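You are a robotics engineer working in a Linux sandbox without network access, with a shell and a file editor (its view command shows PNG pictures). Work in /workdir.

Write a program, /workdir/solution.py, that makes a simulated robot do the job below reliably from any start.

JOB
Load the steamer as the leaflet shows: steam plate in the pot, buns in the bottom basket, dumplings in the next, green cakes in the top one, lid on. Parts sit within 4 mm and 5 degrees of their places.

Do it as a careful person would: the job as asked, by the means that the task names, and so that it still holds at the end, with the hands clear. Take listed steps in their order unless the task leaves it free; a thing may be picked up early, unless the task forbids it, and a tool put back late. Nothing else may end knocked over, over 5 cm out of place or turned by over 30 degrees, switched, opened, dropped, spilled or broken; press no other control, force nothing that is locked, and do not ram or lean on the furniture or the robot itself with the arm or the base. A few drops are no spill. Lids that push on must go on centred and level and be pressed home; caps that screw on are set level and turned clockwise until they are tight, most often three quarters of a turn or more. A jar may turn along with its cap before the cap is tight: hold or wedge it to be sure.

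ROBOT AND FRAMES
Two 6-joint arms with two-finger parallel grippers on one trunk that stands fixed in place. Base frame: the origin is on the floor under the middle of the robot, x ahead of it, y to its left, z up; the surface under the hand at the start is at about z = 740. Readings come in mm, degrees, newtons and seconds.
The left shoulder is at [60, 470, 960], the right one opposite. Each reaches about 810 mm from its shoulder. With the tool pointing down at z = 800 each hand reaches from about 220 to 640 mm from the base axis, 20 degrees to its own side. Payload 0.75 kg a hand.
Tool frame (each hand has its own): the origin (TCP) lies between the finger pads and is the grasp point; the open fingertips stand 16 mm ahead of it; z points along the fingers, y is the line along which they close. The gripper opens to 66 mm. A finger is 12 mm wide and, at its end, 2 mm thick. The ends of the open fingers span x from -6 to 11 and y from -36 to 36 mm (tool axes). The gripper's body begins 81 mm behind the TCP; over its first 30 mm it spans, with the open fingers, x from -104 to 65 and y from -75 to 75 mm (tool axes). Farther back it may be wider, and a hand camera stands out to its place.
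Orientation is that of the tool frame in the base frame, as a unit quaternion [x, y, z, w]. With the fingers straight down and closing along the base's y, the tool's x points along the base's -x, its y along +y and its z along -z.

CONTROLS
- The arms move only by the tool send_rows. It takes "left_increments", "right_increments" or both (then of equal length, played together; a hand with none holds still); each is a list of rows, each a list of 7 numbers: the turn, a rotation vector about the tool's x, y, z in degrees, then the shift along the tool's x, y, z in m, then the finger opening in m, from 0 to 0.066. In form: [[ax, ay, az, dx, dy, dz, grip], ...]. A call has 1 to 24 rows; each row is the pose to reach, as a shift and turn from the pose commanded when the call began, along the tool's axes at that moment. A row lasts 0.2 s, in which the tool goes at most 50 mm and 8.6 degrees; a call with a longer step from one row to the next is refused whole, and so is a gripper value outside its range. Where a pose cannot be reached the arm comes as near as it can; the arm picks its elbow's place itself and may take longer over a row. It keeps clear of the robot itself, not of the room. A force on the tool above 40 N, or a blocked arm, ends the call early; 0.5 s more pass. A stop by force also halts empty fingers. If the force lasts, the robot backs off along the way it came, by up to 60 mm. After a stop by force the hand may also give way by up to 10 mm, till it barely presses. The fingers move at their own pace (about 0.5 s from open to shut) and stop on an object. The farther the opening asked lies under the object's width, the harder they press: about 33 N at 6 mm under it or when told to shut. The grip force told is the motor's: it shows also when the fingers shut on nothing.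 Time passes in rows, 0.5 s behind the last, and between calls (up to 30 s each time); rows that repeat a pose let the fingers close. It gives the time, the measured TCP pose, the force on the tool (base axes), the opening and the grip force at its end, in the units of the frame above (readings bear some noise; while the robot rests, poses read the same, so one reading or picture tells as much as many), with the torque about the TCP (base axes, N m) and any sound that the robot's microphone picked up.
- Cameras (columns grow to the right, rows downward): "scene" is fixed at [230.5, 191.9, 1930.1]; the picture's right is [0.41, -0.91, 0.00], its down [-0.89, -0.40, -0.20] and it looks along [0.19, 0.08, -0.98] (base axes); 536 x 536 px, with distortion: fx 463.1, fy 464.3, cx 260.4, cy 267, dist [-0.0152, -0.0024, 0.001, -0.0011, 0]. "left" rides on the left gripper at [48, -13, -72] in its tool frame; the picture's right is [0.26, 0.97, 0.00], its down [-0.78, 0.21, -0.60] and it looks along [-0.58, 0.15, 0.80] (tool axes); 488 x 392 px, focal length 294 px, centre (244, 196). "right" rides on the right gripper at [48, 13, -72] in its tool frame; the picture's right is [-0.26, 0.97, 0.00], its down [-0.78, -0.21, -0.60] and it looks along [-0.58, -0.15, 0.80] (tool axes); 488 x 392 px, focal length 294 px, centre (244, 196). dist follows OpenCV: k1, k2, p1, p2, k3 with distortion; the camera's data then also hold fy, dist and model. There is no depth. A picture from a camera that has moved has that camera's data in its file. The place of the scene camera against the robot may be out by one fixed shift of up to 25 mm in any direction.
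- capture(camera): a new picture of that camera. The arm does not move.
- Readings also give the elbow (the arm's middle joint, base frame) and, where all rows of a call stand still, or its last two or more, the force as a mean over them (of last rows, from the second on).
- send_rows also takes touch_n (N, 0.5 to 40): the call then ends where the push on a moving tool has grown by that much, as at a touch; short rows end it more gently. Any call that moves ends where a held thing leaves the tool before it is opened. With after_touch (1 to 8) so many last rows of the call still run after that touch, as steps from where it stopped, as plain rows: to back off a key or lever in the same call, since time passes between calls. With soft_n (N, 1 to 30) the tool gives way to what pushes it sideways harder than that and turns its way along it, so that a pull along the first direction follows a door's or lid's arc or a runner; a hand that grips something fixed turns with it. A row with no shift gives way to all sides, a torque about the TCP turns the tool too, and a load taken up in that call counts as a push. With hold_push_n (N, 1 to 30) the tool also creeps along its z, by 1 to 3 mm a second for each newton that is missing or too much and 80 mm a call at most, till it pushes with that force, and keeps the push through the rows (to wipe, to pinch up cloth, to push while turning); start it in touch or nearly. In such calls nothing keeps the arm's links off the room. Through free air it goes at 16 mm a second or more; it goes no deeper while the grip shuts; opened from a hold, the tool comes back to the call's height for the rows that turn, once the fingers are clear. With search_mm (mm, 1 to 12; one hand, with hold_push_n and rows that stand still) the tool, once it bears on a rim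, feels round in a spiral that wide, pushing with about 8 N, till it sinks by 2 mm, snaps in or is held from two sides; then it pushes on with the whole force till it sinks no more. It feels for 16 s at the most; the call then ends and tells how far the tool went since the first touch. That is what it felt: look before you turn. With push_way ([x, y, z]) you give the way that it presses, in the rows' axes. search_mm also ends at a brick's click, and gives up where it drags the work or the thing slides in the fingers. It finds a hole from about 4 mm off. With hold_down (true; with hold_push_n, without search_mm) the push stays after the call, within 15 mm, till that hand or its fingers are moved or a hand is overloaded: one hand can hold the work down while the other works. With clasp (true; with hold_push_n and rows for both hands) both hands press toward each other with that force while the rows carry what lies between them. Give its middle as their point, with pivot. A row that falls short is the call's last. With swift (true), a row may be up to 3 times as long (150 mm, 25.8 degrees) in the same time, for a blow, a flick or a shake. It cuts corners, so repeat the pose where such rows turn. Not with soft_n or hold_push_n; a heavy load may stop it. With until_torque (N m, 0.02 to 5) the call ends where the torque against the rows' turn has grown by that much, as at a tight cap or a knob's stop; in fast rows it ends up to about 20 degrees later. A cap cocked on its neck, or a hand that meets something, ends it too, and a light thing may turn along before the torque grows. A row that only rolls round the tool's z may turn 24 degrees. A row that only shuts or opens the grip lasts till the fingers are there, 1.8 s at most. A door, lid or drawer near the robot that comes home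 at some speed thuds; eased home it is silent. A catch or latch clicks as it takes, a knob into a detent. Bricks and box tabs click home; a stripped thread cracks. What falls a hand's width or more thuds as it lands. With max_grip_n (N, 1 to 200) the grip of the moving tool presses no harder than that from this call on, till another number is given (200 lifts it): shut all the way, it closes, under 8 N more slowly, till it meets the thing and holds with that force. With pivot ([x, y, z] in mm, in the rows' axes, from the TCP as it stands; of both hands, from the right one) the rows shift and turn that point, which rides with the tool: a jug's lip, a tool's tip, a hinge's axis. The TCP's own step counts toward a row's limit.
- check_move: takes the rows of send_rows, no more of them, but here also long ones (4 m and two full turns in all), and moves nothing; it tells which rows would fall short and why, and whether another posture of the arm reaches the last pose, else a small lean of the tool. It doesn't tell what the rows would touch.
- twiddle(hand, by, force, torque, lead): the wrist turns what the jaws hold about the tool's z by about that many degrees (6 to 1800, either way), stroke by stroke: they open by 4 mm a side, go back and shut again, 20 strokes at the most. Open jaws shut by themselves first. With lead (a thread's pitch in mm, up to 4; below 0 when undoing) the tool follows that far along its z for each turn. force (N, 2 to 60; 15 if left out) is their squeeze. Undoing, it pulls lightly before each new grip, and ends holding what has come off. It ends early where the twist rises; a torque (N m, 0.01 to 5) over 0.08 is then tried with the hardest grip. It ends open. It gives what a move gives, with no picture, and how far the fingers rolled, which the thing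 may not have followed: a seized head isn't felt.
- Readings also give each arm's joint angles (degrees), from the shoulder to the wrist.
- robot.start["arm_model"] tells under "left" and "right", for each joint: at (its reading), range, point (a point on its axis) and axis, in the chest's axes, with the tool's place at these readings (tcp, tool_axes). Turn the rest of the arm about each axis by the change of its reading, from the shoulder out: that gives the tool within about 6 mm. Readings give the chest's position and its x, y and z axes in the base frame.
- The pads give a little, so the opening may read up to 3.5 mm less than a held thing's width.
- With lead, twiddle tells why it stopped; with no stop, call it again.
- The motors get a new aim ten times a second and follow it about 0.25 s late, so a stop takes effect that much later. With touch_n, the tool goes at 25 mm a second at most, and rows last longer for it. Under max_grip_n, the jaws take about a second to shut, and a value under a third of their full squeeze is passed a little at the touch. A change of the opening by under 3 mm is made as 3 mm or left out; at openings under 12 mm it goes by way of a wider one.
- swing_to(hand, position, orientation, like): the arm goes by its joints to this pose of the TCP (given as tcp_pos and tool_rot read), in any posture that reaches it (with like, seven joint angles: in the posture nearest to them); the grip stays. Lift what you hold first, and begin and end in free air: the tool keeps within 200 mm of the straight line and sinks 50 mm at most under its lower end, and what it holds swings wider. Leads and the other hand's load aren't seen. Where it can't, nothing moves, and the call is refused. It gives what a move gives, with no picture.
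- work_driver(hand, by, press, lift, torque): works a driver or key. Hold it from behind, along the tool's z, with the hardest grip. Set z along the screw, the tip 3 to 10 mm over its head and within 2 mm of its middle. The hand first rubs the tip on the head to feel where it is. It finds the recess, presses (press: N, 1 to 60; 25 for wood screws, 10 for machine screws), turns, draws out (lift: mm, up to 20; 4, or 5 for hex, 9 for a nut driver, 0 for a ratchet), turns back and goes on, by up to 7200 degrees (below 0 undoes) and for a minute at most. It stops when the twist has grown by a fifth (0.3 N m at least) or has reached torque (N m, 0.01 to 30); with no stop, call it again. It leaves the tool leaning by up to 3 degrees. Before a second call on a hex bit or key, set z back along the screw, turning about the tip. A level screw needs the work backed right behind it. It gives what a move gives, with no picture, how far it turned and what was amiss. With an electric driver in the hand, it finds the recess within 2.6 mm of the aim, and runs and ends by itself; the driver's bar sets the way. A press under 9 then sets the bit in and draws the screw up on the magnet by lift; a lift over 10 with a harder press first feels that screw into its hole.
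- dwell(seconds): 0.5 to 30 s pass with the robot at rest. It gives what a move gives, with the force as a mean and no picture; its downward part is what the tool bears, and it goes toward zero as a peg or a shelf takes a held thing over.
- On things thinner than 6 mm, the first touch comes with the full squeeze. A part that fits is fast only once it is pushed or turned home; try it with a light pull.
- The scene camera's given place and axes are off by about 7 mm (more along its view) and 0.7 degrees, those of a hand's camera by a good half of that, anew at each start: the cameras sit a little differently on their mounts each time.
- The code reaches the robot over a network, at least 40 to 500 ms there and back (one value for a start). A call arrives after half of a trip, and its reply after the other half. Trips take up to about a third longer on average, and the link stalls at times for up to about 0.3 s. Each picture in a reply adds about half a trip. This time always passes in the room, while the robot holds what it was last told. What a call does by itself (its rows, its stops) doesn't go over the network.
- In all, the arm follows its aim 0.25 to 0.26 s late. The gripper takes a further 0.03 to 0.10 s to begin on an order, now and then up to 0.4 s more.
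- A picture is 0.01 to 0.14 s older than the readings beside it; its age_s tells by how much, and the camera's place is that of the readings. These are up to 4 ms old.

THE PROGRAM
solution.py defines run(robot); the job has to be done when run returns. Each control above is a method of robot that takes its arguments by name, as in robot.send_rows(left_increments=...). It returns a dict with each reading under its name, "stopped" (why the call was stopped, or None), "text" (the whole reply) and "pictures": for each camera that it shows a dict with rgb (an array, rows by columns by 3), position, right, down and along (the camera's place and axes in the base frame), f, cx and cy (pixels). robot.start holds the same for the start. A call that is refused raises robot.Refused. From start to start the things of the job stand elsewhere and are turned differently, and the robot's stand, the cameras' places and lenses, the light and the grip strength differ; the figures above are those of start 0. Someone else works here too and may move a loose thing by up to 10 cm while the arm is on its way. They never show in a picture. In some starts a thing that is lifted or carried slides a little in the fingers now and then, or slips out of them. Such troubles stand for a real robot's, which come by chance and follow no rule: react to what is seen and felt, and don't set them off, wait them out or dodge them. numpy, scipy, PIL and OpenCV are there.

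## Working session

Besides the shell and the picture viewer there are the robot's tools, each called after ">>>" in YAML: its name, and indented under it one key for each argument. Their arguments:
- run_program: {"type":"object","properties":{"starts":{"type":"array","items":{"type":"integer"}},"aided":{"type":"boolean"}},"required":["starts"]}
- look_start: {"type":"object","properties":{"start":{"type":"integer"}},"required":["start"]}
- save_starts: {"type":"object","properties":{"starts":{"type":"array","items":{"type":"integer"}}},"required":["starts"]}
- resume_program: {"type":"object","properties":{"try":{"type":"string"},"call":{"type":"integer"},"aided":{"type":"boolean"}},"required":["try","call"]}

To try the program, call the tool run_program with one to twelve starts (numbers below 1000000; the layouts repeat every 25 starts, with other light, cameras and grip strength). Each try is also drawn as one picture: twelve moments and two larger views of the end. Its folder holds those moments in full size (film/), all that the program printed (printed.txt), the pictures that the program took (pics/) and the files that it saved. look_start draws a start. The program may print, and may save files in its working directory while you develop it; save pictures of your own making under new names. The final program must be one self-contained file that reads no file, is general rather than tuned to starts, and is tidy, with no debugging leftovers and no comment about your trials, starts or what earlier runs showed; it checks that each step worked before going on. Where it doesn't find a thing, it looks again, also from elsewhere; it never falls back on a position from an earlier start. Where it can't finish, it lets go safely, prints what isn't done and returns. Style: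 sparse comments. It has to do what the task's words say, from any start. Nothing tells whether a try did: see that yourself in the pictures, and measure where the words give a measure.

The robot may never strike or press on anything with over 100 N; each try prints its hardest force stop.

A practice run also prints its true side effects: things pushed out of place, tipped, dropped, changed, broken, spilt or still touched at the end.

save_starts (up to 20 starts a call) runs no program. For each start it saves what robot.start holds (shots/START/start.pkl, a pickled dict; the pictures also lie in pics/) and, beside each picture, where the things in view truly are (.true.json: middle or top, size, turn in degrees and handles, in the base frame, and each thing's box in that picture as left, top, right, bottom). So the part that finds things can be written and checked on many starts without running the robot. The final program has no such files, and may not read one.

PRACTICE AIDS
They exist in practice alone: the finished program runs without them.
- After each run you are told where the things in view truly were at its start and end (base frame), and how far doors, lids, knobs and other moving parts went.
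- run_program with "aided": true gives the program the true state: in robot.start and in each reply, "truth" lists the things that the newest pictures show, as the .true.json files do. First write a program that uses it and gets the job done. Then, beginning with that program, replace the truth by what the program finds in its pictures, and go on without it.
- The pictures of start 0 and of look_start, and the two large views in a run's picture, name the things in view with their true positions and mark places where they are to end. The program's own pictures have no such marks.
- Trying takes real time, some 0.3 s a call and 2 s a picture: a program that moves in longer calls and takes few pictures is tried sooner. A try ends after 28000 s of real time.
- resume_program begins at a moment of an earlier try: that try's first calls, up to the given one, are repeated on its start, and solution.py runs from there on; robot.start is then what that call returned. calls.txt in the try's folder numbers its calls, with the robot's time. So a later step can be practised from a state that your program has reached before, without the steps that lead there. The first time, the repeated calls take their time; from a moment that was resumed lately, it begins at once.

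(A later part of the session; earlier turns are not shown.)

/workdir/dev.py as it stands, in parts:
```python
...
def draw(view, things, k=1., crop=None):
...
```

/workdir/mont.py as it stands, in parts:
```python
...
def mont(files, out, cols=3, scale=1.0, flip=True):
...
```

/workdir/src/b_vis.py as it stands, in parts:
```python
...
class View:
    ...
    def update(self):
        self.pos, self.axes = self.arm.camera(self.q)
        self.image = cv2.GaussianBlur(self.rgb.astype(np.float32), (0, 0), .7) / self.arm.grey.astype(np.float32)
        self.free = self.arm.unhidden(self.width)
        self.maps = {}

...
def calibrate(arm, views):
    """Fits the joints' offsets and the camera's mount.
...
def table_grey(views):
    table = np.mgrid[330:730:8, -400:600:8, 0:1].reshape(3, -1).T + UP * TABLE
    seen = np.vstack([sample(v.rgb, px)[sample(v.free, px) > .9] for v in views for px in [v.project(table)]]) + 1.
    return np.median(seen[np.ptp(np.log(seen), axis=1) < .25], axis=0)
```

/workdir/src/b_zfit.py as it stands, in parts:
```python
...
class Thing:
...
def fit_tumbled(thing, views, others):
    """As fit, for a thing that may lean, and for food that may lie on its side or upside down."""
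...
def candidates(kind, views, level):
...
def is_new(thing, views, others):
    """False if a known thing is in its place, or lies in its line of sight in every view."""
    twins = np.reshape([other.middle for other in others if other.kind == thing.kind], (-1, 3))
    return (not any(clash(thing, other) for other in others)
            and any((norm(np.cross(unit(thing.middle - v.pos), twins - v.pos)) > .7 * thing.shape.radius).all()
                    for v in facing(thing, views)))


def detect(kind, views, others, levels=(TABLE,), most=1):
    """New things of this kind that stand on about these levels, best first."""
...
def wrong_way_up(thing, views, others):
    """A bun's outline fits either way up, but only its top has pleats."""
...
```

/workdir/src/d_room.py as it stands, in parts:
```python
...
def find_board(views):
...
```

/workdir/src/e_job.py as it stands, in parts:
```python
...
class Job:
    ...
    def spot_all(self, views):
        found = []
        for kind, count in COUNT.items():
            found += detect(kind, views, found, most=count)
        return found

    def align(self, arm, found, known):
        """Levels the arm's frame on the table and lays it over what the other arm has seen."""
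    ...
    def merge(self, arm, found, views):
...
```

>>> run_program:
  starts: [84,85,86,87,88,89,90,91,92,93,94,95]

```text
start 84: the program ran to its end; ended at 1971 s after 774 calls; force stops 0; side effects: none; picture: runs/024_start84/film.png
truly, at the start (base frame, mm): steamer pot middle [515.0, 250.0, 788.0], turned -30.0 degrees; steam plate middle [597.0, -172.0, 751.0], turned 168.0 degrees; bamboo steamer basket middle [556.0, 471.0, 766.0], turned -92.0 degrees; frozen white bun middle [284.0, 271.0, 764.0], turned -90.0 degrees; frozen white bun middle [362.0, 271.0, 764.0], turned -53.0 degrees; frozen white bun middle [286.0, 183.0, 764.0], turned -10.0 degrees; frozen white bun middle [362.0, 192.0, 764.0], turned 21.0 degrees; bamboo steamer basket middle [472.0, 708.0, 766.0], turned -73.0 degrees; frozen yellow dumpling middle [284.0, 121.0, 764.0], turned -90.0 degrees; frozen yellow dumpling middle [362.0, 121.0, 764.0], turned -53.0 degrees; frozen yellow dumpling middle [372.0, -11.0, 764.0], turned -148.0 degrees; frozen yellow dumpling middle [316.0, -277.0, 756.0], turned 127.0 degrees; frozen yellow dumpling middle [350.0, 62.0, 764.0], turned 101.0 degrees; bamboo steamer basket middle [325.0, 445.0, 766.0], turned -40.0 degrees; frozen green rice cake middle [381.0, -303.0, 750.0], turned 92.0 degrees; frozen green rice cake middle [237.0, -25.0, 755.0], turned -72.0 degrees
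truly, at the end (base frame, mm): steamer pot middle [515.0, 250.0, 788.0], turned -30.0 degrees; bamboo steamer basket middle [514.0, 250.0, 856.0], turned -28.0 degrees; bamboo steamer basket middle [515.0, 250.0, 946.0], turned 150.0 degrees; bamboo steamer basket middle [514.0, 250.0, 901.0], turned -31.0 degrees; bamboo steamer lid middle [515.0, 249.0, 988.0], turned -75.0 degrees
trying again: the basket slipped out of the fingers
the steamer is loaded

start 85: the program ran to its end; ended at 2004 s after 906 calls; force stops 0; side effects: none; picture: runs/024_start85/film.png
truly, at the start (base frame, mm): steamer pot middle [615.0, 150.0, 788.0], turned -30.0 degrees; steam plate middle [664.0, -364.0, 751.0], turned -10.0 degrees; bamboo steamer basket middle [652.0, 376.0, 766.0], turned -99.0 degrees; frozen white bun middle [392.0, 29.0, 764.0], turned -170.0 degrees; frozen white bun middle [457.0, 188.0, 764.0], turned -54.0 degrees; frozen white bun middle [344.0, 103.0, 764.0], turned 161.0 degrees; frozen white bun middle [456.0, 109.0, 764.0], turned 20.0 degrees; bamboo steamer basket middle [557.0, 608.0, 766.0], turned 122.0 degrees; frozen yellow dumpling middle [444.0, -81.0, 764.0], turned 71.0 degrees; frozen yellow dumpling middle [351.0, -36.0, 764.0], turned 14.0 degrees; frozen yellow dumpling middle [485.0, -25.0, 764.0], turned -8.0 degrees; frozen yellow dumpling middle [367.0, -359.0, 756.0], turned 67.0 degrees; frozen yellow dumpling middle [374.0, -102.0, 764.0], turned 57.0 degrees; bamboo steamer basket middle [416.0, 382.0, 766.0], turned -3.0 degrees; frozen green rice cake middle [484.0, -224.0, 758.0], turned 111.0 degrees; frozen green rice cake middle [578.0, -221.0, 750.0], turned -113.0 degrees
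truly, at the end (base frame, mm): steamer pot middle [590.0, 184.0, 788.0], turned -29.0 degrees; bamboo steamer basket middle [590.0, 184.0, 856.0], turned -29.0 degrees; bamboo steamer basket middle [590.0, 184.0, 946.0], turned 150.0 degrees; bamboo steamer basket middle [590.0, 184.0, 901.0], turned -29.0 degrees; bamboo steamer lid middle [590.0, 183.0, 988.0], turned 25.0 degrees
trying again: the basket had been moved
trying again: the cake slipped out of the fingers
the steamer is loaded

start 86: the program ran to its end; ended at 1034 s after 439 calls; force stops 0; side effects: none; picture: runs/024_start86/film.png
truly, at the start (base frame, mm): steamer pot middle [565.0, 250.0, 788.0], turned -30.0 degrees; steam plate middle [633.0, -165.0, 751.0], turned 174.0 degrees; bamboo steamer basket middle [570.0, 455.0, 766.0], turned -90.0 degrees; frozen white bun middle [274.0, 278.0, 761.0], turned 38.0 degrees; frozen white bun middle [402.0, 277.0, 764.0], turned -51.0 degrees; frozen white bun middle [327.0, 195.0, 764.0], turned -14.0 degrees; frozen white bun middle [405.0, 198.0, 764.0], turned 23.0 degrees; bamboo steamer basket middle [544.0, 650.0, 766.0], turned -84.0 degrees; frozen yellow dumpling middle [330.0, 124.0, 764.0], turned -88.0 degrees; frozen yellow dumpling middle [408.0, 127.0, 764.0], turned -51.0 degrees; frozen yellow dumpling middle [333.0, 53.0, 764.0], turned -14.0 degrees; frozen yellow dumpling middle [454.0, -182.0, 764.0], turned 10.0 degrees; frozen yellow dumpling middle [310.0, -12.0, 764.0], turned -150.0 degrees; bamboo steamer basket middle [375.0, 445.0, 766.0], turned -40.0 degrees; frozen green rice cake middle [413.0, -15.0, 758.0], turned -88.0 degrees; frozen green rice cake middle [278.0, -90.0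, 750.0], turned 143.0 degrees
truly, at the end (base frame, mm): steamer pot middle [565.0, 250.0, 788.0], turned -30.0 degrees; steam plate middle [564.0, 250.0, 825.0], turned -127.0 degrees; bamboo steamer basket middle [565.0, 249.0, 856.0], turned -32.0 degrees; frozen white bun middle [606.0, 257.0, 860.0], turned -129.0 degrees; frozen white bun middle [405.0, 283.0, 764.0], turned -53.0 degrees; frozen white bun middle [393.0, 240.0, 766.0], turned -91.0 degrees; frozen white bun middle [407.0, 197.0, 764.0], turned 23.0 degrees; bamboo steamer basket middle [544.0, 650.0, 766.0], turned -84.0 degrees; frozen yellow dumpling middle [330.0, 124.0, 764.0], turned -88.0 degrees; frozen yellow dumpling middle [408.0, 127.0, 764.0], turned -51.0 degrees; frozen yellow dumpling middle [333.0, 53.0, 764.0], turned -14.0 degrees; frozen yellow dumpling middle [454.0, -182.0, 764.0], turned 10.0 degrees; frozen yellow dumpling middle [310.0, -12.0, 764.0], turned -150.0 degrees; bamboo steamer basket middle [375.0, 445.0, 766.0], turned -40.0 degrees; frozen green rice cake middle [394.0, -121.0, 758.0], turned -123.0 degrees; frozen green rice cake middle [278.0, -90.0, 750.0], turned 143.0 degrees
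trying again: a bun had gone from its place
stopped: the buns could not be laid in their places
not done: buns, middle basket, dumplings, top basket, cakes, lid

start 87: the program ran to its end; ended at 1863 s after 839 calls; force stops 0; side effects: none; picture: runs/024_start87/film.png
truly, at the start (base frame, mm): steamer pot middle [515.0, 250.0, 788.0], turned -30.0 degrees; steam plate middle [582.0, -225.0, 751.0], turned 110.0 degrees; bamboo steamer basket middle [541.0, 463.0, 766.0], turned -89.0 degrees; frozen white bun middle [284.0, 271.0, 764.0], turned -90.0 degrees; frozen white bun middle [362.0, 271.0, 764.0], turned -53.0 degrees; frozen white bun middle [252.0, 194.0, 764.0], turned 113.0 degrees; frozen white bun middle [362.0, 192.0, 764.0], turned 21.0 degrees; bamboo steamer basket middle [537.0, 690.0, 766.0], turned 14.0 degrees; frozen yellow dumpling middle [284.0, 121.0, 764.0], turned -90.0 degrees; frozen yellow dumpling middle [362.0, 121.0, 764.0], turned -53.0 degrees; frozen yellow dumpling middle [236.0, 35.0, 761.0], turned 12.0 degrees; frozen yellow dumpling middle [327.0, -170.0, 764.0], turned 49.0 degrees; frozen yellow dumpling middle [358.0, -103.0, 764.0], turned 175.0 degrees; bamboo steamer basket middle [325.0, 445.0, 766.0], turned -40.0 degrees; frozen green rice cake middle [362.0, -291.0, 750.0], turned 126.0 degrees; frozen green rice cake middle [408.0, -178.0, 756.0], turned 28.0 degrees
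truly, at the end (base frame, mm): steamer pot middle [515.0, 250.0, 788.0], turned -30.0 degrees; bamboo steamer basket middle [516.0, 249.0, 856.0], turned -30.0 degrees; bamboo steamer basket middle [513.0, 250.0, 946.0], turned -28.0 degrees; bamboo steamer basket middle [514.0, 251.0, 901.0], turned -31.0 degrees; bamboo steamer lid middle [514.0, 249.0, 988.0], turned -84.0 degrees
the steamer is loaded

start 88: the program ran to its end; ended at 1857 s after 779 calls; force stops 0; side effects: none; picture: runs/024_start88/film.png
truly, at the start (base frame, mm): steamer pot middle [627.0, 270.0, 788.0], turned 177.0 degrees; steam plate middle [668.0, -127.0, 751.0], turned 177.0 degrees; bamboo steamer basket middle [641.0, 496.0, 766.0], turned 91.0 degrees; frozen white bun middle [378.0, 277.0, 764.0], turned -90.0 degrees; frozen white bun middle [456.0, 278.0, 764.0], turned -53.0 degrees; frozen white bun middle [378.0, 198.0, 764.0], turned -16.0 degrees; frozen white bun middle [456.0, 199.0, 764.0], turned 21.0 degrees; bamboo steamer basket middle [480.0, 713.0, 766.0], turned -79.0 degrees; frozen yellow dumpling middle [379.0, 127.0, 764.0], turned -90.0 degrees; frozen yellow dumpling middle [457.0, 128.0, 764.0], turned -53.0 degrees; frozen yellow dumpling middle [330.0, 68.0, 761.0], turned 103.0 degrees; frozen yellow dumpling middle [457.0, 57.0, 764.0], turned 21.0 degrees; frozen yellow dumpling middle [557.0, -303.0, 756.0], turned -127.0 degrees; bamboo steamer basket middle [425.0, 486.0, 766.0], turned 8.0 degrees; frozen green rice cake middle [480.0, -8.0, 758.0], turned 102.0 degrees; frozen green rice cake middle [372.0, -10.0, 758.0], turned -31.0 degrees
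truly, at the end (base frame, mm): steamer pot middle [591.0, 287.0, 788.0], turned 177.0 degrees; bamboo steamer basket middle [592.0, 287.0, 856.0], turned -3.0 degrees; bamboo steamer basket middle [592.0, 287.0, 946.0], turned 177.0 degrees; bamboo steamer basket middle [592.0, 287.0, 901.0], turned -4.0 degrees; bamboo steamer lid middle [591.0, 287.0, 988.0], turned -55.0 degrees
trying again: something is in the way of the dumpling
the steamer is loaded

start 89: the program ran to its end; ended at 1917 s after 775 calls; force stops 0; side effects: none; picture: runs/024_start89/film.png
truly, at the start (base frame, mm): steamer pot middle [515.0, 200.0, 788.0], turned -30.0 degrees; steam plate middle [729.0, -216.0, 751.0], turned 70.0 degrees; bamboo steamer basket middle [524.0, 422.0, 766.0], turned -93.0 degrees; frozen white bun middle [358.0, 15.0, 764.0], turned 82.0 degrees; frozen white bun middle [362.0, 221.0, 764.0], turned -53.0 degrees; frozen white bun middle [284.0, 142.0, 764.0], turned -16.0 degrees; frozen white bun middle [362.0, 142.0, 764.0], turned 21.0 degrees; bamboo steamer basket middle [450.0, 636.0, 766.0], turned -8.0 degrees; frozen yellow dumpling middle [230.0, -8.0, 760.0], turned -105.0 degrees; frozen yellow dumpling middle [394.0, -127.0, 764.0], turned 72.0 degrees; frozen yellow dumpling middle [467.0, -357.0, 756.0], turned 91.0 degrees; frozen yellow dumpling middle [560.0, -203.0, 756.0], turned -150.0 degrees; frozen yellow dumpling middle [276.0, 52.0, 764.0], turned 83.0 degrees; bamboo steamer basket middle [325.0, 395.0, 766.0], turned -40.0 degrees; frozen green rice cake middle [527.0, -290.0, 750.0], turned -54.0 degrees; frozen green rice cake middle [284.0, -142.0, 758.0], turned -53.0 degrees
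truly, at the end (base frame, mm): steamer pot middle [515.0, 200.0, 788.0], turned -30.0 degrees; bamboo steamer basket middle [516.0, 201.0, 856.0], turned 150.0 degrees; bamboo steamer basket middle [514.0, 201.0, 946.0], turned -31.0 degrees; bamboo steamer basket middle [515.0, 201.0, 901.0], turned -30.0 degrees; bamboo steamer lid middle [515.0, 201.0, 988.0], turned -80.0 degrees
the steamer is loaded

start 90: the program ran to its end; ended at 2017 s after 800 calls; force stops 0; side effects: none; picture: runs/024_start90/film.png
truly, at the start (base frame, mm): steamer pot middle [565.0, 300.0, 788.0], turned -30.0 degrees; steam plate middle [643.0, -177.0, 751.0], turned -118.0 degrees; bamboo steamer basket middle [666.0, 528.0, 766.0], turned -92.0 degrees; frozen white bun middle [308.0, 329.0, 764.0], turned -45.0 degrees; frozen white bun middle [412.0, 321.0, 764.0], turned -53.0 degrees; frozen white bun middle [334.0, 242.0, 764.0], turned -16.0 degrees; frozen white bun middle [412.0, 242.0, 764.0], turned 21.0 degrees; bamboo steamer basket middle [405.0, 731.0, 766.0], turned -82.0 degrees; frozen yellow dumpling middle [324.0, 104.0, 764.0], turned 177.0 degrees; frozen yellow dumpling middle [314.0, -8.0, 764.0], turned -141.0 degrees; frozen yellow dumpling middle [364.0, -81.0, 764.0], turned -88.0 degrees; frozen yellow dumpling middle [521.0, -39.0, 756.0], turned -95.0 degrees; frozen yellow dumpling middle [443.0, -29.0, 764.0], turned -119.0 degrees; bamboo steamer basket middle [425.0, 491.0, 766.0], turned -13.0 degrees; frozen green rice cake middle [507.0, -104.0, 750.0], turned 113.0 degrees; frozen green rice cake middle [298.0, -208.0, 750.0], turned -162.0 degrees
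truly, at the end (base frame, mm): steamer pot middle [565.0, 300.0, 788.0], turned -30.0 degrees; bamboo steamer basket middle [566.0, 300.0, 901.0], turned -30.0 degrees; bamboo steamer basket middle [565.0, 299.0, 946.0], turned 149.0 degrees; bamboo steamer basket middle [564.0, 299.0, 856.0], turned -30.0 degrees; bamboo steamer lid middle [563.0, 299.0, 988.0], turned -70.0 degrees
the steamer is loaded

start 91: the program ran to its end; ended at 2538 s after 1073 calls; force stops 0; side effects: none; picture: runs/024_start91/film.png
truly, at the start (base frame, mm): steamer pot middle [565.0, 100.0, 788.0], turned -30.0 degrees; steam plate middle [659.0, -308.0, 751.0], turned 22.0 degrees; bamboo steamer basket middle [628.0, 335.0, 766.0], turned -86.0 degrees; frozen white bun middle [326.0, 127.0, 764.0], turned 135.0 degrees; frozen white bun middle [412.0, 121.0, 764.0], turned -53.0 degrees; frozen white bun middle [284.0, 34.0, 761.0], turned 1.0 degrees; frozen white bun middle [412.0, 42.0, 764.0], turned 21.0 degrees; bamboo steamer basket middle [618.0, 591.0, 766.0], turned 20.0 degrees; frozen yellow dumpling middle [316.0, -27.0, 764.0], turned -51.0 degrees; frozen yellow dumpling middle [412.0, -29.0, 764.0], turned -53.0 degrees; frozen yellow dumpling middle [334.0, -100.0, 764.0], turned -16.0 degrees; frozen yellow dumpling middle [412.0, -100.0, 764.0], turned 21.0 degrees; frozen yellow dumpling middle [334.0, -171.0, 764.0], turned 58.0 degrees; bamboo steamer basket middle [401.0, 332.0, 766.0], turned -46.0 degrees; frozen green rice cake middle [330.0, -426.0, 750.0], turned -17.0 degrees; frozen green rice cake middle [494.0, -259.0, 750.0], turned 62.0 degrees
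truly, at the end (base frame, mm): steamer pot middle [539.0, 134.0, 788.0], turned -35.0 degrees; bamboo steamer basket middle [541.0, 136.0, 856.0], turned -38.0 degrees; bamboo steamer basket middle [539.0, 134.0, 946.0], turned -35.0 degrees; bamboo steamer basket middle [538.0, 135.0, 901.0], turned -36.0 degrees; bamboo steamer lid middle [541.0, 133.0, 988.0], turned -55.0 degrees
trying again: the dumpling had been moved
the steamer is loaded

start 92: the program ran to its end; ended at 2692 s after 1162 calls; force stops 0; side effects: none; picture: runs/024_start92/film.png
truly, at the start (base frame, mm): steamer pot middle [565.0, 100.0, 788.0], turned -29.0 degrees; steam plate middle [624.0, -277.0, 751.0], turned -96.0 degrees; bamboo steamer basket middle [589.0, 316.0, 766.0], turned -98.0 degrees; frozen white bun middle [334.0, 121.0, 764.0], turned -90.0 degrees; frozen white bun middle [412.0, 121.0, 764.0], turned -53.0 degrees; frozen white bun middle [334.0, 42.0, 764.0], turned -16.0 degrees; frozen white bun middle [412.0, 42.0, 764.0], turned 21.0 degrees; bamboo steamer basket middle [556.0, 558.0, 766.0], turned -22.0 degrees; frozen yellow dumpling middle [305.0, -34.0, 764.0], turned -124.0 degrees; frozen yellow dumpling middle [412.0, -29.0, 764.0], turned -53.0 degrees; frozen yellow dumpling middle [334.0, -100.0, 764.0], turned -16.0 degrees; frozen yellow dumpling middle [479.0, -402.0, 756.0], turned -70.0 degrees; frozen yellow dumpling middle [442.0, -101.0, 764.0], turned -91.0 degrees; bamboo steamer basket middle [375.0, 295.0, 766.0], turned -40.0 degrees; frozen green rice cake middle [391.0, -209.0, 758.0], turned -180.0 degrees; frozen green rice cake middle [301.0, -351.0, 758.0], turned 102.0 degrees
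truly, at the end (base frame, mm): steamer pot middle [539.0, 136.0, 788.0], turned -31.0 degrees; bamboo steamer basket middle [537.0, 137.0, 856.0], turned -31.0 degrees; bamboo steamer basket middle [538.0, 136.0, 946.0], turned -32.0 degrees; bamboo steamer basket middle [538.0, 136.0, 901.0], turned -32.0 degrees; bamboo steamer lid middle [539.0, 135.0, 988.0], turned -40.0 degrees
trying again: the grasp missed the plate
the steamer is loaded

start 93: the program ran to its end; ended at 1994 s after 867 calls; force stops 0; side effects: none; picture: runs/024_start93/film.png
truly, at the start (base frame, mm): steamer pot middle [565.0, 150.0, 788.0], turned -30.0 degrees; steam plate middle [719.0, -254.0, 751.0], turned -109.0 degrees; bamboo steamer basket middle [590.0, 374.0, 766.0], turned -85.0 degrees; frozen white bun middle [334.0, 171.0, 764.0], turned -90.0 degrees; frozen white bun middle [412.0, 171.0, 764.0], turned -53.0 degrees; frozen white bun middle [290.0, 91.0, 762.0], turned -113.0 degrees; frozen white bun middle [384.0, 39.0, 764.0], turned 91.0 degrees; bamboo steamer basket middle [510.0, 589.0, 766.0], turned 161.0 degrees; frozen yellow dumpling middle [271.0, -36.0, 756.0], turned 102.0 degrees; frozen yellow dumpling middle [282.0, -198.0, 760.0], turned 28.0 degrees; frozen yellow dumpling middle [353.0, -254.0, 764.0], turned 125.0 degrees; frozen yellow dumpling middle [417.0, -65.0, 764.0], turned -177.0 degrees; frozen yellow dumpling middle [301.0, -135.0, 764.0], turned -64.0 degrees; bamboo steamer basket middle [375.0, 345.0, 766.0], turned -40.0 degrees; frozen green rice cake middle [438.0, -125.0, 758.0], turned 57.0 degrees; frozen green rice cake middle [286.0, -272.0, 755.0], turned -134.0 degrees
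truly, at the end (base frame, mm): steamer pot middle [541.0, 188.0, 788.0], turned -31.0 degrees; bamboo steamer basket middle [541.0, 188.0, 856.0], turned -29.0 degrees; bamboo steamer basket middle [541.0, 189.0, 946.0], turned 148.0 degrees; bamboo steamer basket middle [542.0, 189.0, 901.0], turned -32.0 degrees; bamboo steamer lid middle [543.0, 188.0, 988.0], turned -62.0 degrees
trying again: the basket had been moved
the steamer is loaded

start 94: the program ran to its end; ended at 1643 s after 705 calls; force stops 0; side effects: none; picture: runs/024_start94/film.png
truly, at the start (base frame, mm): steamer pot middle [515.0, 200.0, 788.0], turned -30.0 degrees; steam plate middle [624.0, -256.0, 751.0], turned -166.0 degrees; bamboo steamer basket middle [520.0, 405.0, 766.0], turned -90.0 degrees; frozen white bun middle [284.0, 221.0, 764.0], turned -90.0 degrees; frozen white bun middle [362.0, 221.0, 764.0], turned -53.0 degrees; frozen white bun middle [251.0, 141.0, 764.0], turned -155.0 degrees; frozen white bun middle [362.0, 142.0, 764.0], turned 21.0 degrees; bamboo steamer basket middle [387.0, 654.0, 766.0], turned -52.0 degrees; frozen yellow dumpling middle [284.0, 71.0, 764.0], turned -90.0 degrees; frozen yellow dumpling middle [343.0, 49.0, 764.0], turned -71.0 degrees; frozen yellow dumpling middle [269.0, -34.0, 764.0], turned -23.0 degrees; frozen yellow dumpling middle [411.0, -217.0, 761.0], turned 75.0 degrees; frozen yellow dumpling middle [379.0, -92.0, 764.0], turned -80.0 degrees; bamboo steamer basket middle [325.0, 395.0, 766.0], turned -40.0 degrees; frozen green rice cake middle [391.0, -31.0, 758.0], turned -116.0 degrees; frozen green rice cake middle [300.0, -147.0, 758.0], turned -111.0 degrees
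truly, at the end (base frame, mm): steamer pot middle [515.0, 200.0, 788.0], turned -30.0 degrees; bamboo steamer basket middle [515.0, 200.0, 856.0], turned -31.0 degrees; bamboo steamer basket middle [513.0, 199.0, 946.0], turned -31.0 degrees; bamboo steamer basket middle [515.0, 199.0, 901.0], turned -31.0 degrees; bamboo steamer lid middle [515.0, 199.0, 988.0], turned -52.0 degrees
the steamer is loaded

start 95: the program ran to its end; ended at 1865 s after 831 calls; force stops 0; side effects: none; picture: runs/024_start95/film.png
truly, at the start (base frame, mm): steamer pot middle [515.0, 150.0, 788.0], turned -30.0 degrees; steam plate middle [574.0, -311.0, 751.0], turned 150.0 degrees; bamboo steamer basket middle [570.0, 392.0, 766.0], turned -78.0 degrees; frozen white bun middle [284.0, 171.0, 764.0], turned -90.0 degrees; frozen white bun middle [362.0, 171.0, 764.0], turned -53.0 degrees; frozen white bun middle [249.0, 100.0, 764.0], turned -7.0 degrees; frozen white bun middle [362.0, 92.0, 764.0], turned 21.0 degrees; bamboo steamer basket middle [463.0, 636.0, 766.0], turned 114.0 degrees; frozen yellow dumpling middle [284.0, 21.0, 764.0], turned -90.0 degrees; frozen yellow dumpling middle [362.0, 21.0, 764.0], turned -53.0 degrees; frozen yellow dumpling middle [438.0, -325.0, 756.0], turned 90.0 degrees; frozen yellow dumpling middle [362.0, -50.0, 764.0], turned 21.0 degrees; frozen yellow dumpling middle [236.0, -40.0, 761.0], turned 157.0 degrees; bamboo steamer basket middle [334.0, 351.0, 766.0], turned -39.0 degrees; frozen green rice cake middle [417.0, -239.0, 753.0], turned -93.0 degrees; frozen green rice cake middle [436.0, -430.0, 750.0], turned -175.0 degrees
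truly, at the end (base frame, mm): steamer pot middle [515.0, 150.0, 788.0], turned -30.0 degrees; bamboo steamer basket middle [515.0, 149.0, 856.0], turned -31.0 degrees; bamboo steamer basket middle [516.0, 149.0, 946.0], turned -28.0 degrees; bamboo steamer basket middle [514.0, 150.0, 901.0], turned -31.0 degrees; bamboo steamer lid middle [517.0, 150.0, 988.0], turned -37.0 degrees
the steamer is loaded
```

View /workdir/runs/024_start86/film.png

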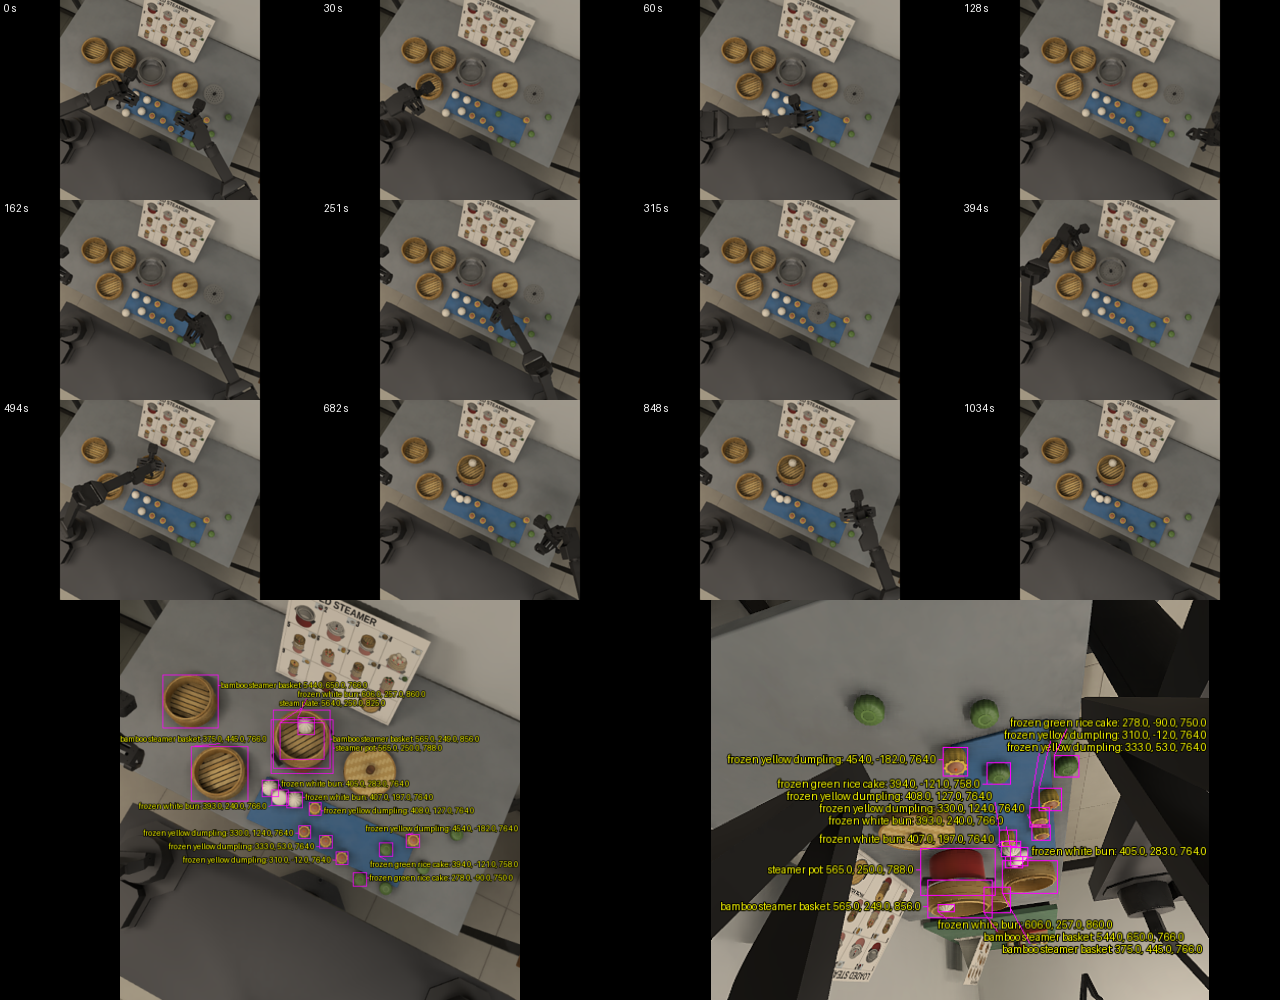

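```bash
cd /workdir && ls runs/024_start86 runs/024_start86/film; ls runs/024_start86/pics | grep -v json | wc -l; cat src/z_dev.py; cat dev.py | head -80; grep -n capture runs/024_start86/calls.txt | tail -120 | cut -c1-100 | awk 'NR%6==0'
```

```text
runs/024_start86:
calls.txt
film
film.png
pics
printed.txt
solution.py

runs/024_start86/film:
00_0s.png
01_30s.png
02_60s.png
03_128s.png
04_162s.png
05_251s.png
06_315s.png
07_394s.png
08_494s.png
09_682s.png
10_848s.png
11_1034s.png
185


# dev logging
import pickle as _pk, time as _time, traceback as _tb, sys as _sys
_FITS, _JOB = [], []
class _Spy:
    def __init__(s, robot):
        s._r = robot; s.start = robot.start; s.Refused = robot.Refused; s.log = [('start', {}, s._strip(robot.start))]
    def _strip(s, r):
        r = dict(r)
        if r.get('pictures'): r['pictures'] = {k: {a: b for a, b in v.items() if a != 'rgb'} for k, v in r['pictures'].items()}
        return r
    def __getattr__(s, name):
        def call(**k):
            try: r = getattr(s._r, name)(**k)
            except s.Refused as e:
                s.log.append((name, k, {'refused': str(e)})); raise
            s.log.append((name, k, s._strip(r))); return r
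        return call
_look, _fit, _init = Arm.look, fit, Job.__init__
def _spy_look(arm):
    v = _look(arm); v.index = len(SPY.log) - 1; return v
def _spy_init(job, robot):
    _init(job, robot); _JOB.append(job)
def fit(thing, views, others=(), *a, **k):
    k.update(zip(('side', 'up', 'tilt'), a)); out = _fit(thing, views, others, **k); t = lambda o: (o.kind, o.pos.copy(), o.axis.copy())
    _FITS.append(dict(call=len(SPY.log), by=_sys._getframe(1).f_code.co_name + '<' + _sys._getframe(2).f_code.co_name, guess=t(thing), views=[(v.index, v.arm.hand, v.width) for v in views], others=[t(o) for o in others], k=k, out=t(out), match=out.match, points=out.points))
    return out
Arm.look, Job.__init__ = _spy_look, _spy_init
_run = run
def run(robot, where='.'):
    global SPY
    SPY = spy = _Spy(robot); t = _time.time(); c = _time.process_time()
    try: _run(spy)
    except Exception: print(_tb.format_exc()[-330:]); _NOTES.append(_tb.format_exc())
    finally:
        if where == '.':
            _pk.dump(spy.log, open('log.pkl', 'wb'))
            open('notes.txt', 'w').write('\n'.join(_NOTES))
        _pk.dump(dict(fits=_FITS, arms={a.hand: (a.cal, a.shift, a.grey) for a in _JOB[0].arms}), open(where + '/fits.pkl', 'wb'))
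        print('calls', len(spy.log), 'real', round(_time.time() - t), 'cpu', round(_time.process_time() - c))
"""Offline helpers: load the sources and recorded runs."""
import glob, pickle, json, sys, os, time
import numpy as np, cv2
np.set_printoptions(precision=2, suppress=True, linewidth=200)
from mont import mont
SRC = sorted(glob.glob('/workdir/src/[a-y]_*.py'))
for _f in SRC: exec(compile(open(_f).read(), _f, 'exec'))
def loadlog(run):
    log = pickle.load(open(f'{run}/log.pkl', 'rb'))
    files = [f for f in sorted(glob.glob(f'{run}/pics/*.png'), key=lambda f: int(os.path.basename(f).split('_')[0])) if not os.path.basename(f).startswith('000')]
    caps = [e for e in log if e[0] == 'capture']
    for e, f in zip(caps, files):
        assert e[1]['camera'] in f
        e[2]['pictures'][e[1]['camera']]['file'] = f
    return log
def withrgb(p):
    return dict(p, rgb=np.ascontiguousarray(cv2.imread(p['file'])[..., ::-1]))
class Fake:
    def __init__(s, log): s.start = log[0][2]
def survey(run):
    log = loadlog(run); out = {}
    for h in ('left', 'right'):
        a = Arm(Fake(log), h)
        out[h] = a, [View(a, withrgb(e[2]['pictures'][h])) for e in log if e[0] == 'capture' and e[1]['camera'] == h]
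    truth = {(t['name'], tuple(t['centre'])): t for e in log for t in e[2].get('truth') or []}
    return out, list(truth.values())
def draw(view, things, k=1., crop=None):
    im = cv2.resize(view.rgb[..., ::-1], None, fx=k, fy=k, interpolation=cv2.INTER_CUBIC).copy()
    for t in things:
        if unit(t.middle - view.pos) @ view.axes[:, 2] < .3: continue
        for pts, col, own in curves(t, view):
            px = view.project(pts); ok = sample(view.free, px) > .9
            if ok.any(): ok[ok] = ~hidden(pts[ok], view.pos, [o for o in things if o is not t] + [t] * own)
            for p in (px[ok] + .5) * k - .5: cv2.circle(im, tuple((p * 16).astype(int)), 14, (255, 0, 255) if col else (0, 255, 255), -1, cv2.LINE_AA, 4)
    if crop is not None:
        c = ((view.project(crop[0][None])[0] + .5) * k).astype(int); r = crop[1]
        im = cv2.getRectSubPix(im, (2 * r, 2 * r), tuple(map(float, c)))
    return np.ascontiguousarray(im[::-1, ::-1])
KIND = lambda n: [k for k in ('pot', 'plate', 'basket', 'lid', 'bun', 'dumpling', 'cake', 'board') if k in n][0]
class End(BaseException): pass
class Replay:
    class Refused(Exception): pass
    def __init__(s, run, stop=None):
        s.log = loadlog(run); s.start = s.log[0][2]; s.i = 1; s.stop = stop or len(s.log)
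    def __getattr__(s, name):
        def call(**k):
            if s.i >= s.stop or s.log[s.i][0] != name: raise End('%d %s' % (s.i, name))
            r = dict(s.log[s.i][2]); s.i += 1
            if 'refused' in r: raise s.Refused(r['refused'])
            if r.get('pictures'): r['pictures'] = {h: withrgb(p) for h, p in r['pictures'].items()}
            return r
        return call
def replay(run, stop=None, fn='load'):
    r = Replay(run, stop); job = Job(r)
    try: getattr(job, fn)()
    except End as e: print('end', e)
    except Trouble as e: print('trouble', e)
    return job
def spy_fits(run, stop=None):
    """Replays a run; returns job and list of (call index, guess, views, others, kwargs, result)."""
    global fit
    r = Replay(run, stop); job = Job(r); fits = []; real = fit
    def spy(thing, views, others=(), **k):
        out = real(thing, views, others, **k); fits.append((r.i, thing.copy(), list(views), [o.copy() for o in others], k, out)); return out
    fit = spy
    try: job.load()
    except (End, Trouble) as e: print('end', e)
    fit = real
    return job, fits
class Run:
    def __init__(s, run):
        s.name = run; s.log = loadlog(run); d = pickle.load(open(run + '/fits.pkl', 'rb')); s.fits = d['fits']; s.arms = {}
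        for h, (cal, shift, grey) in d['arms'].items():
            a = s.arms[h] = Arm(Fake(s.log), h); a.cal, a.shift, a.grey = cal, shift, grey
        s.first = next(i for i, e in enumerate(s.log) if e[0] == 'capture' and e[1]['camera'] == 'right')
    def view(s, index, hand=None, width=None):
        hand = s.log[index][1]['camera']; a = s.arms[hand]
        a.width = width or next(e[2][hand + '_gripper_width'] for e in s.log[index::-1] if hand + '_gripper_width' in e[2])
        v = View(a, withrgb(s.log[index][2]['pictures'][hand])); v.index = index; return v
    def case(s, f):
187:187 479.9 s capture
216:216 541.7 s capture
229:229 577.4 s capture
241:241 600.0 s capture
253:253 623.1 s capture
266:266 656.3 s capture
278:278 677.6 s capture
290:290 701.4 s capture
303:303 739.9 s capture
315:315 762.6 s capture
327:327 785.7 s capture
340:340 818.9 s capture
352:352 840.5 s capture
364:364 862.1 s capture
377:377 894.8 s capture
389:389 918.6 s capture
401:401 942.5 s capture
414:414 977.1 s capture
426:426 1000.0 s capture
438:438 1022.5 s capture
```

```bash
cd /workdir && ls runs/024_start86/pics | head -12; cat runs/024_start86/pics/010*.json; echo; sed -n '1,12p;200,250p' runs/024_start86/calls.txt | cut -c1-120 | paste -sd' ' | fold -w 200; cat mont.py; sed -n 80,140p dev.py
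```

```text
000_left.json
000_left.png
000_right.json
000_right.png
000_scene.json
000_scene.png
005_left.json
005_left.png
007_left.json
007_left.png
010_left.json
010_left.png
{"position": [264.7, 596.8, 1077.5], "right": [0.0849, 0.984, 0.1566], "down": [0.6391, -0.1745, 0.749], "along": [0.7644, 0.0364, -0.6437], "f": 293.9, "cx": 244.0, "cy": 196.0, "age_s": 0.027}
1 2.9 s swing_to 2 4.9 s swing_to 3 7.8 s send_rows 4 7.9 s capture 5 10.9 s send_rows 6 11.0 s capture 7 14.4 s send_rows 8 14.5 s capture 9 18.1 s send_rows 10 18.2 s capture 11 22.4 s send_rows 12 
22.6 s capture 200 506.1 s send_rows 201 506.2 s capture 202 514.4 s send_rows 203 514.6 s capture 204 519.6 s send_rows 205 519.8 s capture 206 521.2 s send_rows 207 523.7 s send_rows 208 526.2 s sen
d_rows 209 527.4 s send_rows 210 529.5 s send_rows 211 531.8 s send_rows 212 534.5 s send_rows 213 536.0 s send_rows 214 539.0 s send_rows 215 541.5 s send_rows 216 541.7 s capture 217 545.3 s send_ro
ws 218 545.5 s capture 219 550.2 s send_rows 220 550.3 s capture 221 556.9 s send_rows 222 557.0 s capture 223 562.8 s send_rows 224 563.0 s capture 225 570.1 s send_rows 226 574.1 s send_rows 227 574
.3 s capture 228 577.2 s send_rows 229 577.4 s capture 230 580.3 s send_rows 231 580.5 s capture 232 583.6 s send_rows 233 583.8 s capture 234 588.1 s send_rows 235 588.3 s capture 236 592.0 s send_ro
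ws 237 592.2 s capture 238 595.5 s send_rows 239 595.6 s capture 240 599.8 s send_rows 241 600.0 s capture 242 603.1 s send_rows 243 603.3 s capture 244 607.3 s send_rows 245 607.4 s capture 246 611.6
 s send_rows 247 611.8 s capture 248 614.9 s send_rows 249 615.1 s capture 250 619.4 s send_rows
import sys, cv2, numpy as np, os
def mont(files, out, cols=3, scale=1.0, flip=True):
    l=[]
    for f in files:
        im=cv2.imread(f) if isinstance(f,str) else f[0]
        name=os.path.basename(f)[:-4] if isinstance(f,str) else f[1]
        if flip and im.shape[0]!=im.shape[1]: im=np.ascontiguousarray(im[::-1,::-1])
        if scale!=1: im=cv2.resize(im,None,fx=scale,fy=scale,interpolation=cv2.INTER_CUBIC if scale>1 else cv2.INTER_AREA)
        im=im.copy(); cv2.putText(im,name,(4,14),0,0.45,(0,255,255),1)
        l.append(im)
    H=max(i.shape[0] for i in l); W=max(i.shape[1] for i in l)
    l=[cv2.copyMakeBorder(i,0,H-i.shape[0],0,W-i.shape[1],0) for i in l]
    while len(l)%cols: l.append(l[0]*0)
    cv2.imwrite(out,np.vstack([np.hstack(l[i:i+cols]) for i in range(0,len(l),cols)]))
if __name__=='__main__':
    mont(sys.argv[4:],sys.argv[1],int(sys.argv[2]),float(sys.argv[3]))
    def case(s, f):
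        return Thing(*f['guess']), [s.view(*v) for v in f['views']], [Thing(*o) for o in f['others']], f['k'], Thing(*f['out'])
```

```bash
cd /workdir && cat > tmp/pics.py <<'E'
import sys; sys.path.insert(0,'/workdir')
from dev import *
class F0:
    start=pickle.load(open(sorted(glob.glob('/workdir/runs/023_start72/log.pkl'))[0],'rb'))[0][2]
def pic(f):
    p=json.load(open(f[:-4]+'.json')); p={k:np.array(v) if isinstance(v,list) else v for k,v in p.items()}
    p['rgb']=np.ascontiguousarray(cv2.imread(f)[...,::-1]); return p
def load(run):
    files=sorted([f for f in glob.glob(run+'/pics/*.png') if not os.path.basename(f).startswith('000')],key=lambda f:int(os.path.basename(f).split('_')[0]))
    job=Job(F0); arms={a.hand:a for a in job.arms}
    views=[]
    for f in files:
        h='left' if 'left' in f else 'right'; v=View(arms[h],pic(f)); v.name=os.path.basename(f)[:-4]; views.append(v)
    groups=[list(g) for _,g in itertools.groupby(views,key=lambda v:v.arm.hand)]
    for arm,vs in ((job.left,groups[0]),(job.right,groups[1][:16])):
        pts,doubt=calibrate(arm,vs); arm.grey=table_grey(vs)
        for v in vs: v.update()
        job.room.board=find_board(vs); job.align(arm,job.spot_all(vs),job.room.things)
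        for v in vs: v.update()
        job.merge(arm,job.spot_all(vs),vs)
    for v in views: v.update()
    return job,views
E
cat > tmp/s86.py <<'E'
import sys; sys.path.insert(0,'/workdir/tmp')
from pics import *
job,views=load('runs/024_start86')
for t in job.room.things: print(t.kind,t.pos,round(t.tilt))
print([v.name for v in views])
pickle.dump(({a.hand:(a.cal,a.shift,a.grey) for a in job.arms},[(t.kind,t.pos,t.axis) for t in job.room.things],job.room.board),open('tmp/s86.pkl','wb'))
E
python3 tmp/s86.py
```

```text
pot [572.92 250.45 739.75] 0
lid [602.25  27.52 740.24] 1
basket [577.26 454.87 739.96] 1
basket [382.81 444.75 741.03] 0
basket [552.26 649.34 738.93] 0
plate [ 641.23 -163.7   739.81] 0
bun [410.36 277.68 748.56] 3
bun [335.66 195.44 749.34] 2
bun [413.63 199.28 748.8 ] 4
bun [286.77 278.27 746.64] 13
dumpling [337.96 125.07 748.66] 1
dumpling [416.11 128.15 748.04] 0
dumpling [340.84  54.19 748.58] 0
dumpling [318.51 -10.58 746.43] 0
dumpling [ 461.76 -180.93  745.99] 1
cake [420.99 -13.69 748.55] 2
cake [ 543.24 -300.1   740.99] 3
cake [286.   -88.61 741.15] 0
cake [ 300.42 -168.87  745.47] 15
cake [ 401.79 -245.61  740.96] 2
['005_left', '007_left', '010_left', '012_left', '015_left', '017_left', '020_left', '022_left', '025_left', '027_left', '030_left', '032_left', '035_left', '037_left', '040_left', '043_left', '049_right', '051_right', '054_right', '056_right', '059_right', '061_right', '064_right', '066_right', '069_right', '071_right', '073_right', '076_right', '078_right', '081_right', '083_right', '086_right', '090_left', '092_left', '095_left', '096_right', '100_right', '102_right', '109_right', '111_right', '118_right', '121_right', '128_right', '131_right', '140_left', '142_left', '149_left', '151_right', '152_left', '168_left', '170_left',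 '172_left', '173_right', '175_left', '178_left', '184_left', '186_right', '187_left', '189_left', '196_left', '198_left', '200_left', '201_right', '205_left', '207_left', '216_left', '219_right', '220_left', '222_left', '233_left', '235_left', '237_left', '239_left', '251_left', '253_left', '256_left', '258_left', '260_left', '263_left', '265_left', '268_left', '270_left', '272_left', '274_left', '276_left', '278_left', '280_left', '282_left', '285_left', '287_left', '289_left', '291_left', '293_left', '295_left', '297_left', '299_left', '303_right', '305_right', '307_right', '309_right', '311_right', '313_right', '315_right', '317_right', '319_right', '322_right', '324_right', '326_right', '328_right', '330_right', '332_right', '334_right', '338_left', '340_left', '342_left', '344_left', '346_left', '348_left', '350_left', '352_left', '354_left', '357_left', '359_left', '361_left', '363_left', '365_left', '367_left', '369_left', '371_left', '373_left', '375_left', '378_left', '381_right', '383_right', '385_right', '387_right', '389_right', '391_right', '393_right', '395_right', '397_right', '400_right', '402_right', '404_right', '406_right', '408_right', '410_right', '412_right', '415_left', '417_left', '419_left', '422_left', '424_left', '426_left', '428_left', '430_left', '432_left', '434_left', '436_left', '438_left', '440_left', '442_left', '444_left', '447_left', '449_left', '451_left', '454_right', '456_right', '458_right', '460_right', '462_right', '464_right', '466_right', '469_right', '471_right', '473_right', '475_right', '477_right', '479_right', '481_right', '483_right', '485_right']
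```

```bash
cd /workdir && P=runs/024_start86/pics; python3 mont.py tmp/a.png 4 .8 $P/233_left.png $P/235_left.png $P/237_left.png $P/239_left.png $P/251_left.png $P/253_left.png $P/256_left.png $P/258_left.png $P/260_left.png $P/263_left.png $P/265_left.png $P/282_left.png
```

```text
(no output)
```

View /workdir/tmp/a.png

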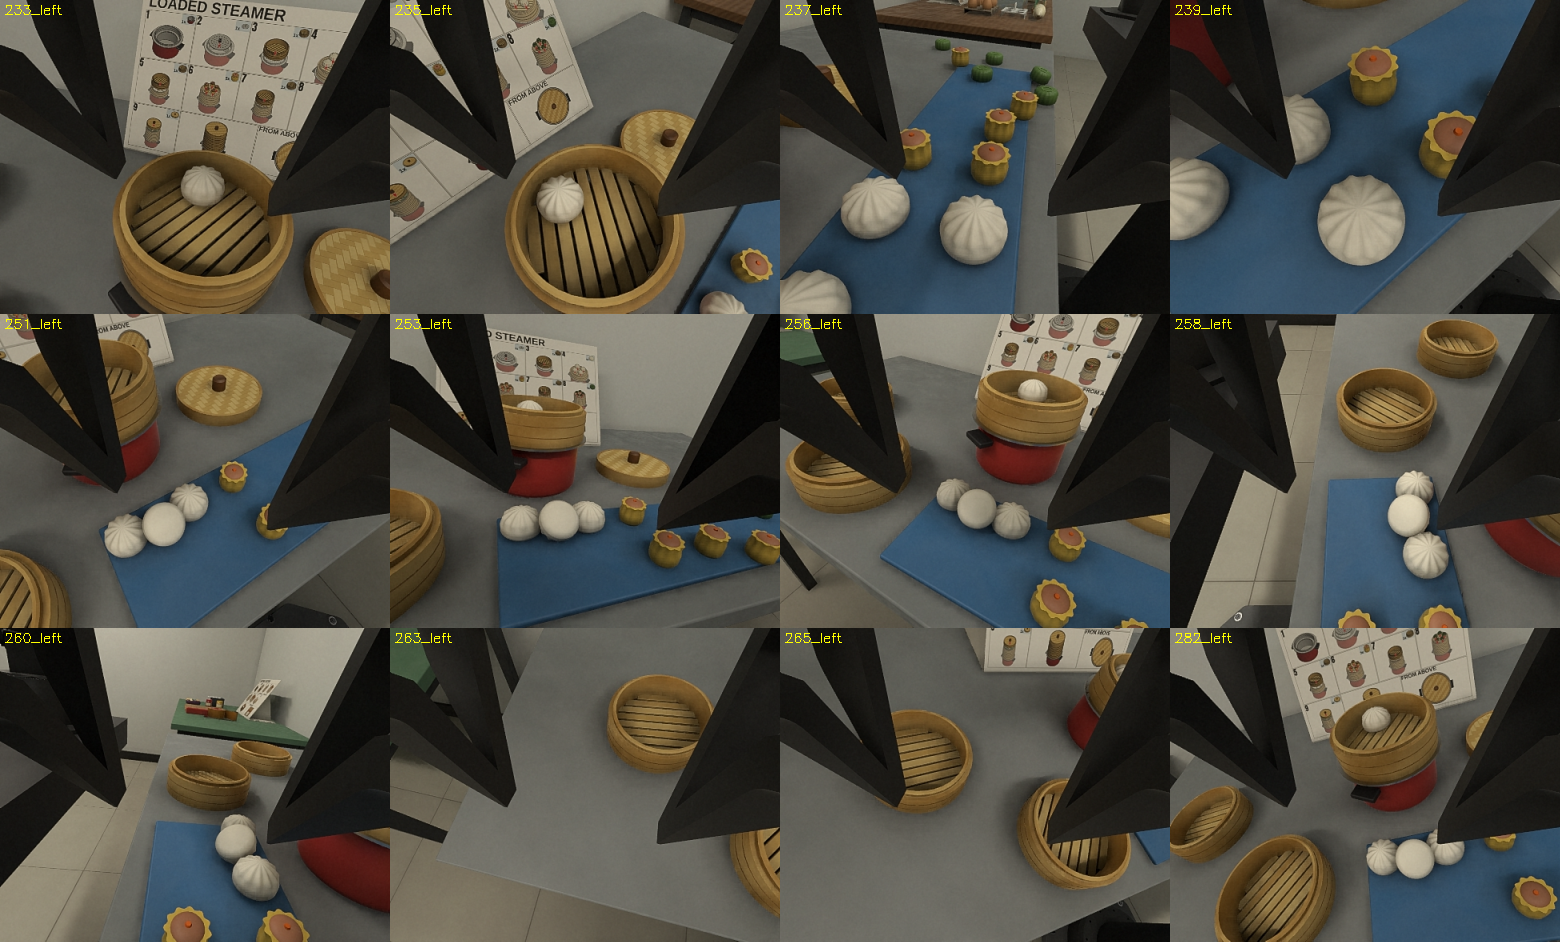

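```bash
cd /workdir && cat > tmp/s86b.py <<'E'
import sys; sys.path.insert(0,'/workdir/tmp')
from pics import *
import dev
arms,things,board=pickle.load(open('tmp/s86.pkl','rb'))
job=Job(F0)
for a in job.arms: a.cal,a.shift,a.grey=arms[a.hand]
things=[Thing(*t) for t in things]
others=[t for t in things if not (t.kind=='bun' and t.pos[0]<380) and t.kind!='plate' and not (t.kind=='basket' and abs(t.pos[0]-577)<5)]
V=lambda n:View(job.left,pic('runs/024_start86/pics/%d_left.png'%n))
views=[V(n) for n in (251,253,256,258,260)]
for k in range(2,6):
    vs=views[:k]
    c=sorted(sum([candidates('bun',vs,z+4) for z in (740,760)],[]),key=lambda c:-c[0])
    print(k,[(round(s,2),t.pos.round(),is_new(t,vs,others)) for s,t in c[:10]])
    print([(t.pos,t.axis,t.match,t.points) for t in detect('bun',vs,others,[740,760])])
g=Thing('bun',[401,240,748])
t=fit_tumbled(g,views,others); print(t.pos,t.middle,t.axis,t.match,t.points,is_new(t,views,others),wrong_way_up(t,views,others))
mont([(draw(v,others+[t],2,(t.middle,170)),'') for v in views],'tmp/a.png',5,flip=False)
E
python3 tmp/s86b.py
```

```text
2 [(np.float64(0.65), array([231., 117., 764.]), True), (np.float64(0.63), array([228., 108., 744.]), True), (np.float64(0.58), array([408., 195., 744.]), False), (np.float64(0.58), array([399., 201., 764.]), False), (np.float64(0.56), array([729.,  93., 764.]), True), (np.float64(0.56), array([318., 339., 764.]), True), (np.float64(0.55), array([261.,  60., 764.]), True), (np.float64(0.54), array([261.,  39., 744.]), True), (np.float64(0.54), array([759.,  81., 744.]), True), (np.float64(0.52), array([333., 345., 744.]), True)]
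[(array([399.03, 245.06, 762.95]), array([-0.16, -0.39,  0.91]), 0.6045442910852438, 96)]
3 [(np.float64(0.66), array([231., 294., 764.]), True), (np.float64(0.65), array([231., 117., 764.]), True), (np.float64(0.63), array([231., 309., 744.]), True), (np.float64(0.63), array([228., 108., 744.]), True), (np.float64(0.59), array([414., 192., 744.]), False), (np.float64(0.57), array([396., 204., 764.]), False), (np.float64(0.56), array([729.,  93., 764.]), True), (np.float64(0.55), array([261.,  60., 764.]), True), (np.float64(0.54), array([261.,  39., 744.]), True), (np.float64(0.54), array([759.,  81., 744.]), True)]
[(array([399.57, 243.62, 762.46]), array([-0.18, -0.3 ,  0.94]), 0.5964128042193955, 144)]
4 [(np.float64(0.62), array([408., 195., 744.]), False), (np.float64(0.6), array([234.,  90., 744.]), True), (np.float64(0.57), array([405., 198., 764.]), False), (np.float64(0.56), array([729.,  93., 764.]), True), (np.float64(0.56), array([192., 162., 744.]), True), (np.float64(0.55), array([261.,  60., 764.]), True), (np.float64(0.54), array([261.,  39., 744.]), True), (np.float64(0.54), array([759.,  81., 744.]), True), (np.float64(0.51), array([240.,  96., 764.]), True), (np.float64(0.5), array([204., 165., 764.]), True)]
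[]
5 [(np.float64(0.62), array([408., 195., 744.]), False), (np.float64(0.56), array([729.,  93., 764.]), True), (np.float64(0.56), array([234.,  84., 744.]), True), (np.float64(0.55), array([261.,  60., 764.]), True), (np.float64(0.55), array([402., 198., 764.]), False), (np.float64(0.54), array([261.,  39., 744.]), True), (np.float64(0.54), array([759.,  81., 744.]), True), (np.float64(0.53), array([189., 315., 744.]), True), (np.float64(0.52), array([192., 156., 744.]), True), (np.float64(0.5), array([396., 243., 744.]), False)]
[]
[392.88 238.11 783.39] [399.92 240.66 768.68] [ 0.43  0.15 -0.89] 0.602983270808845 228 False False
```

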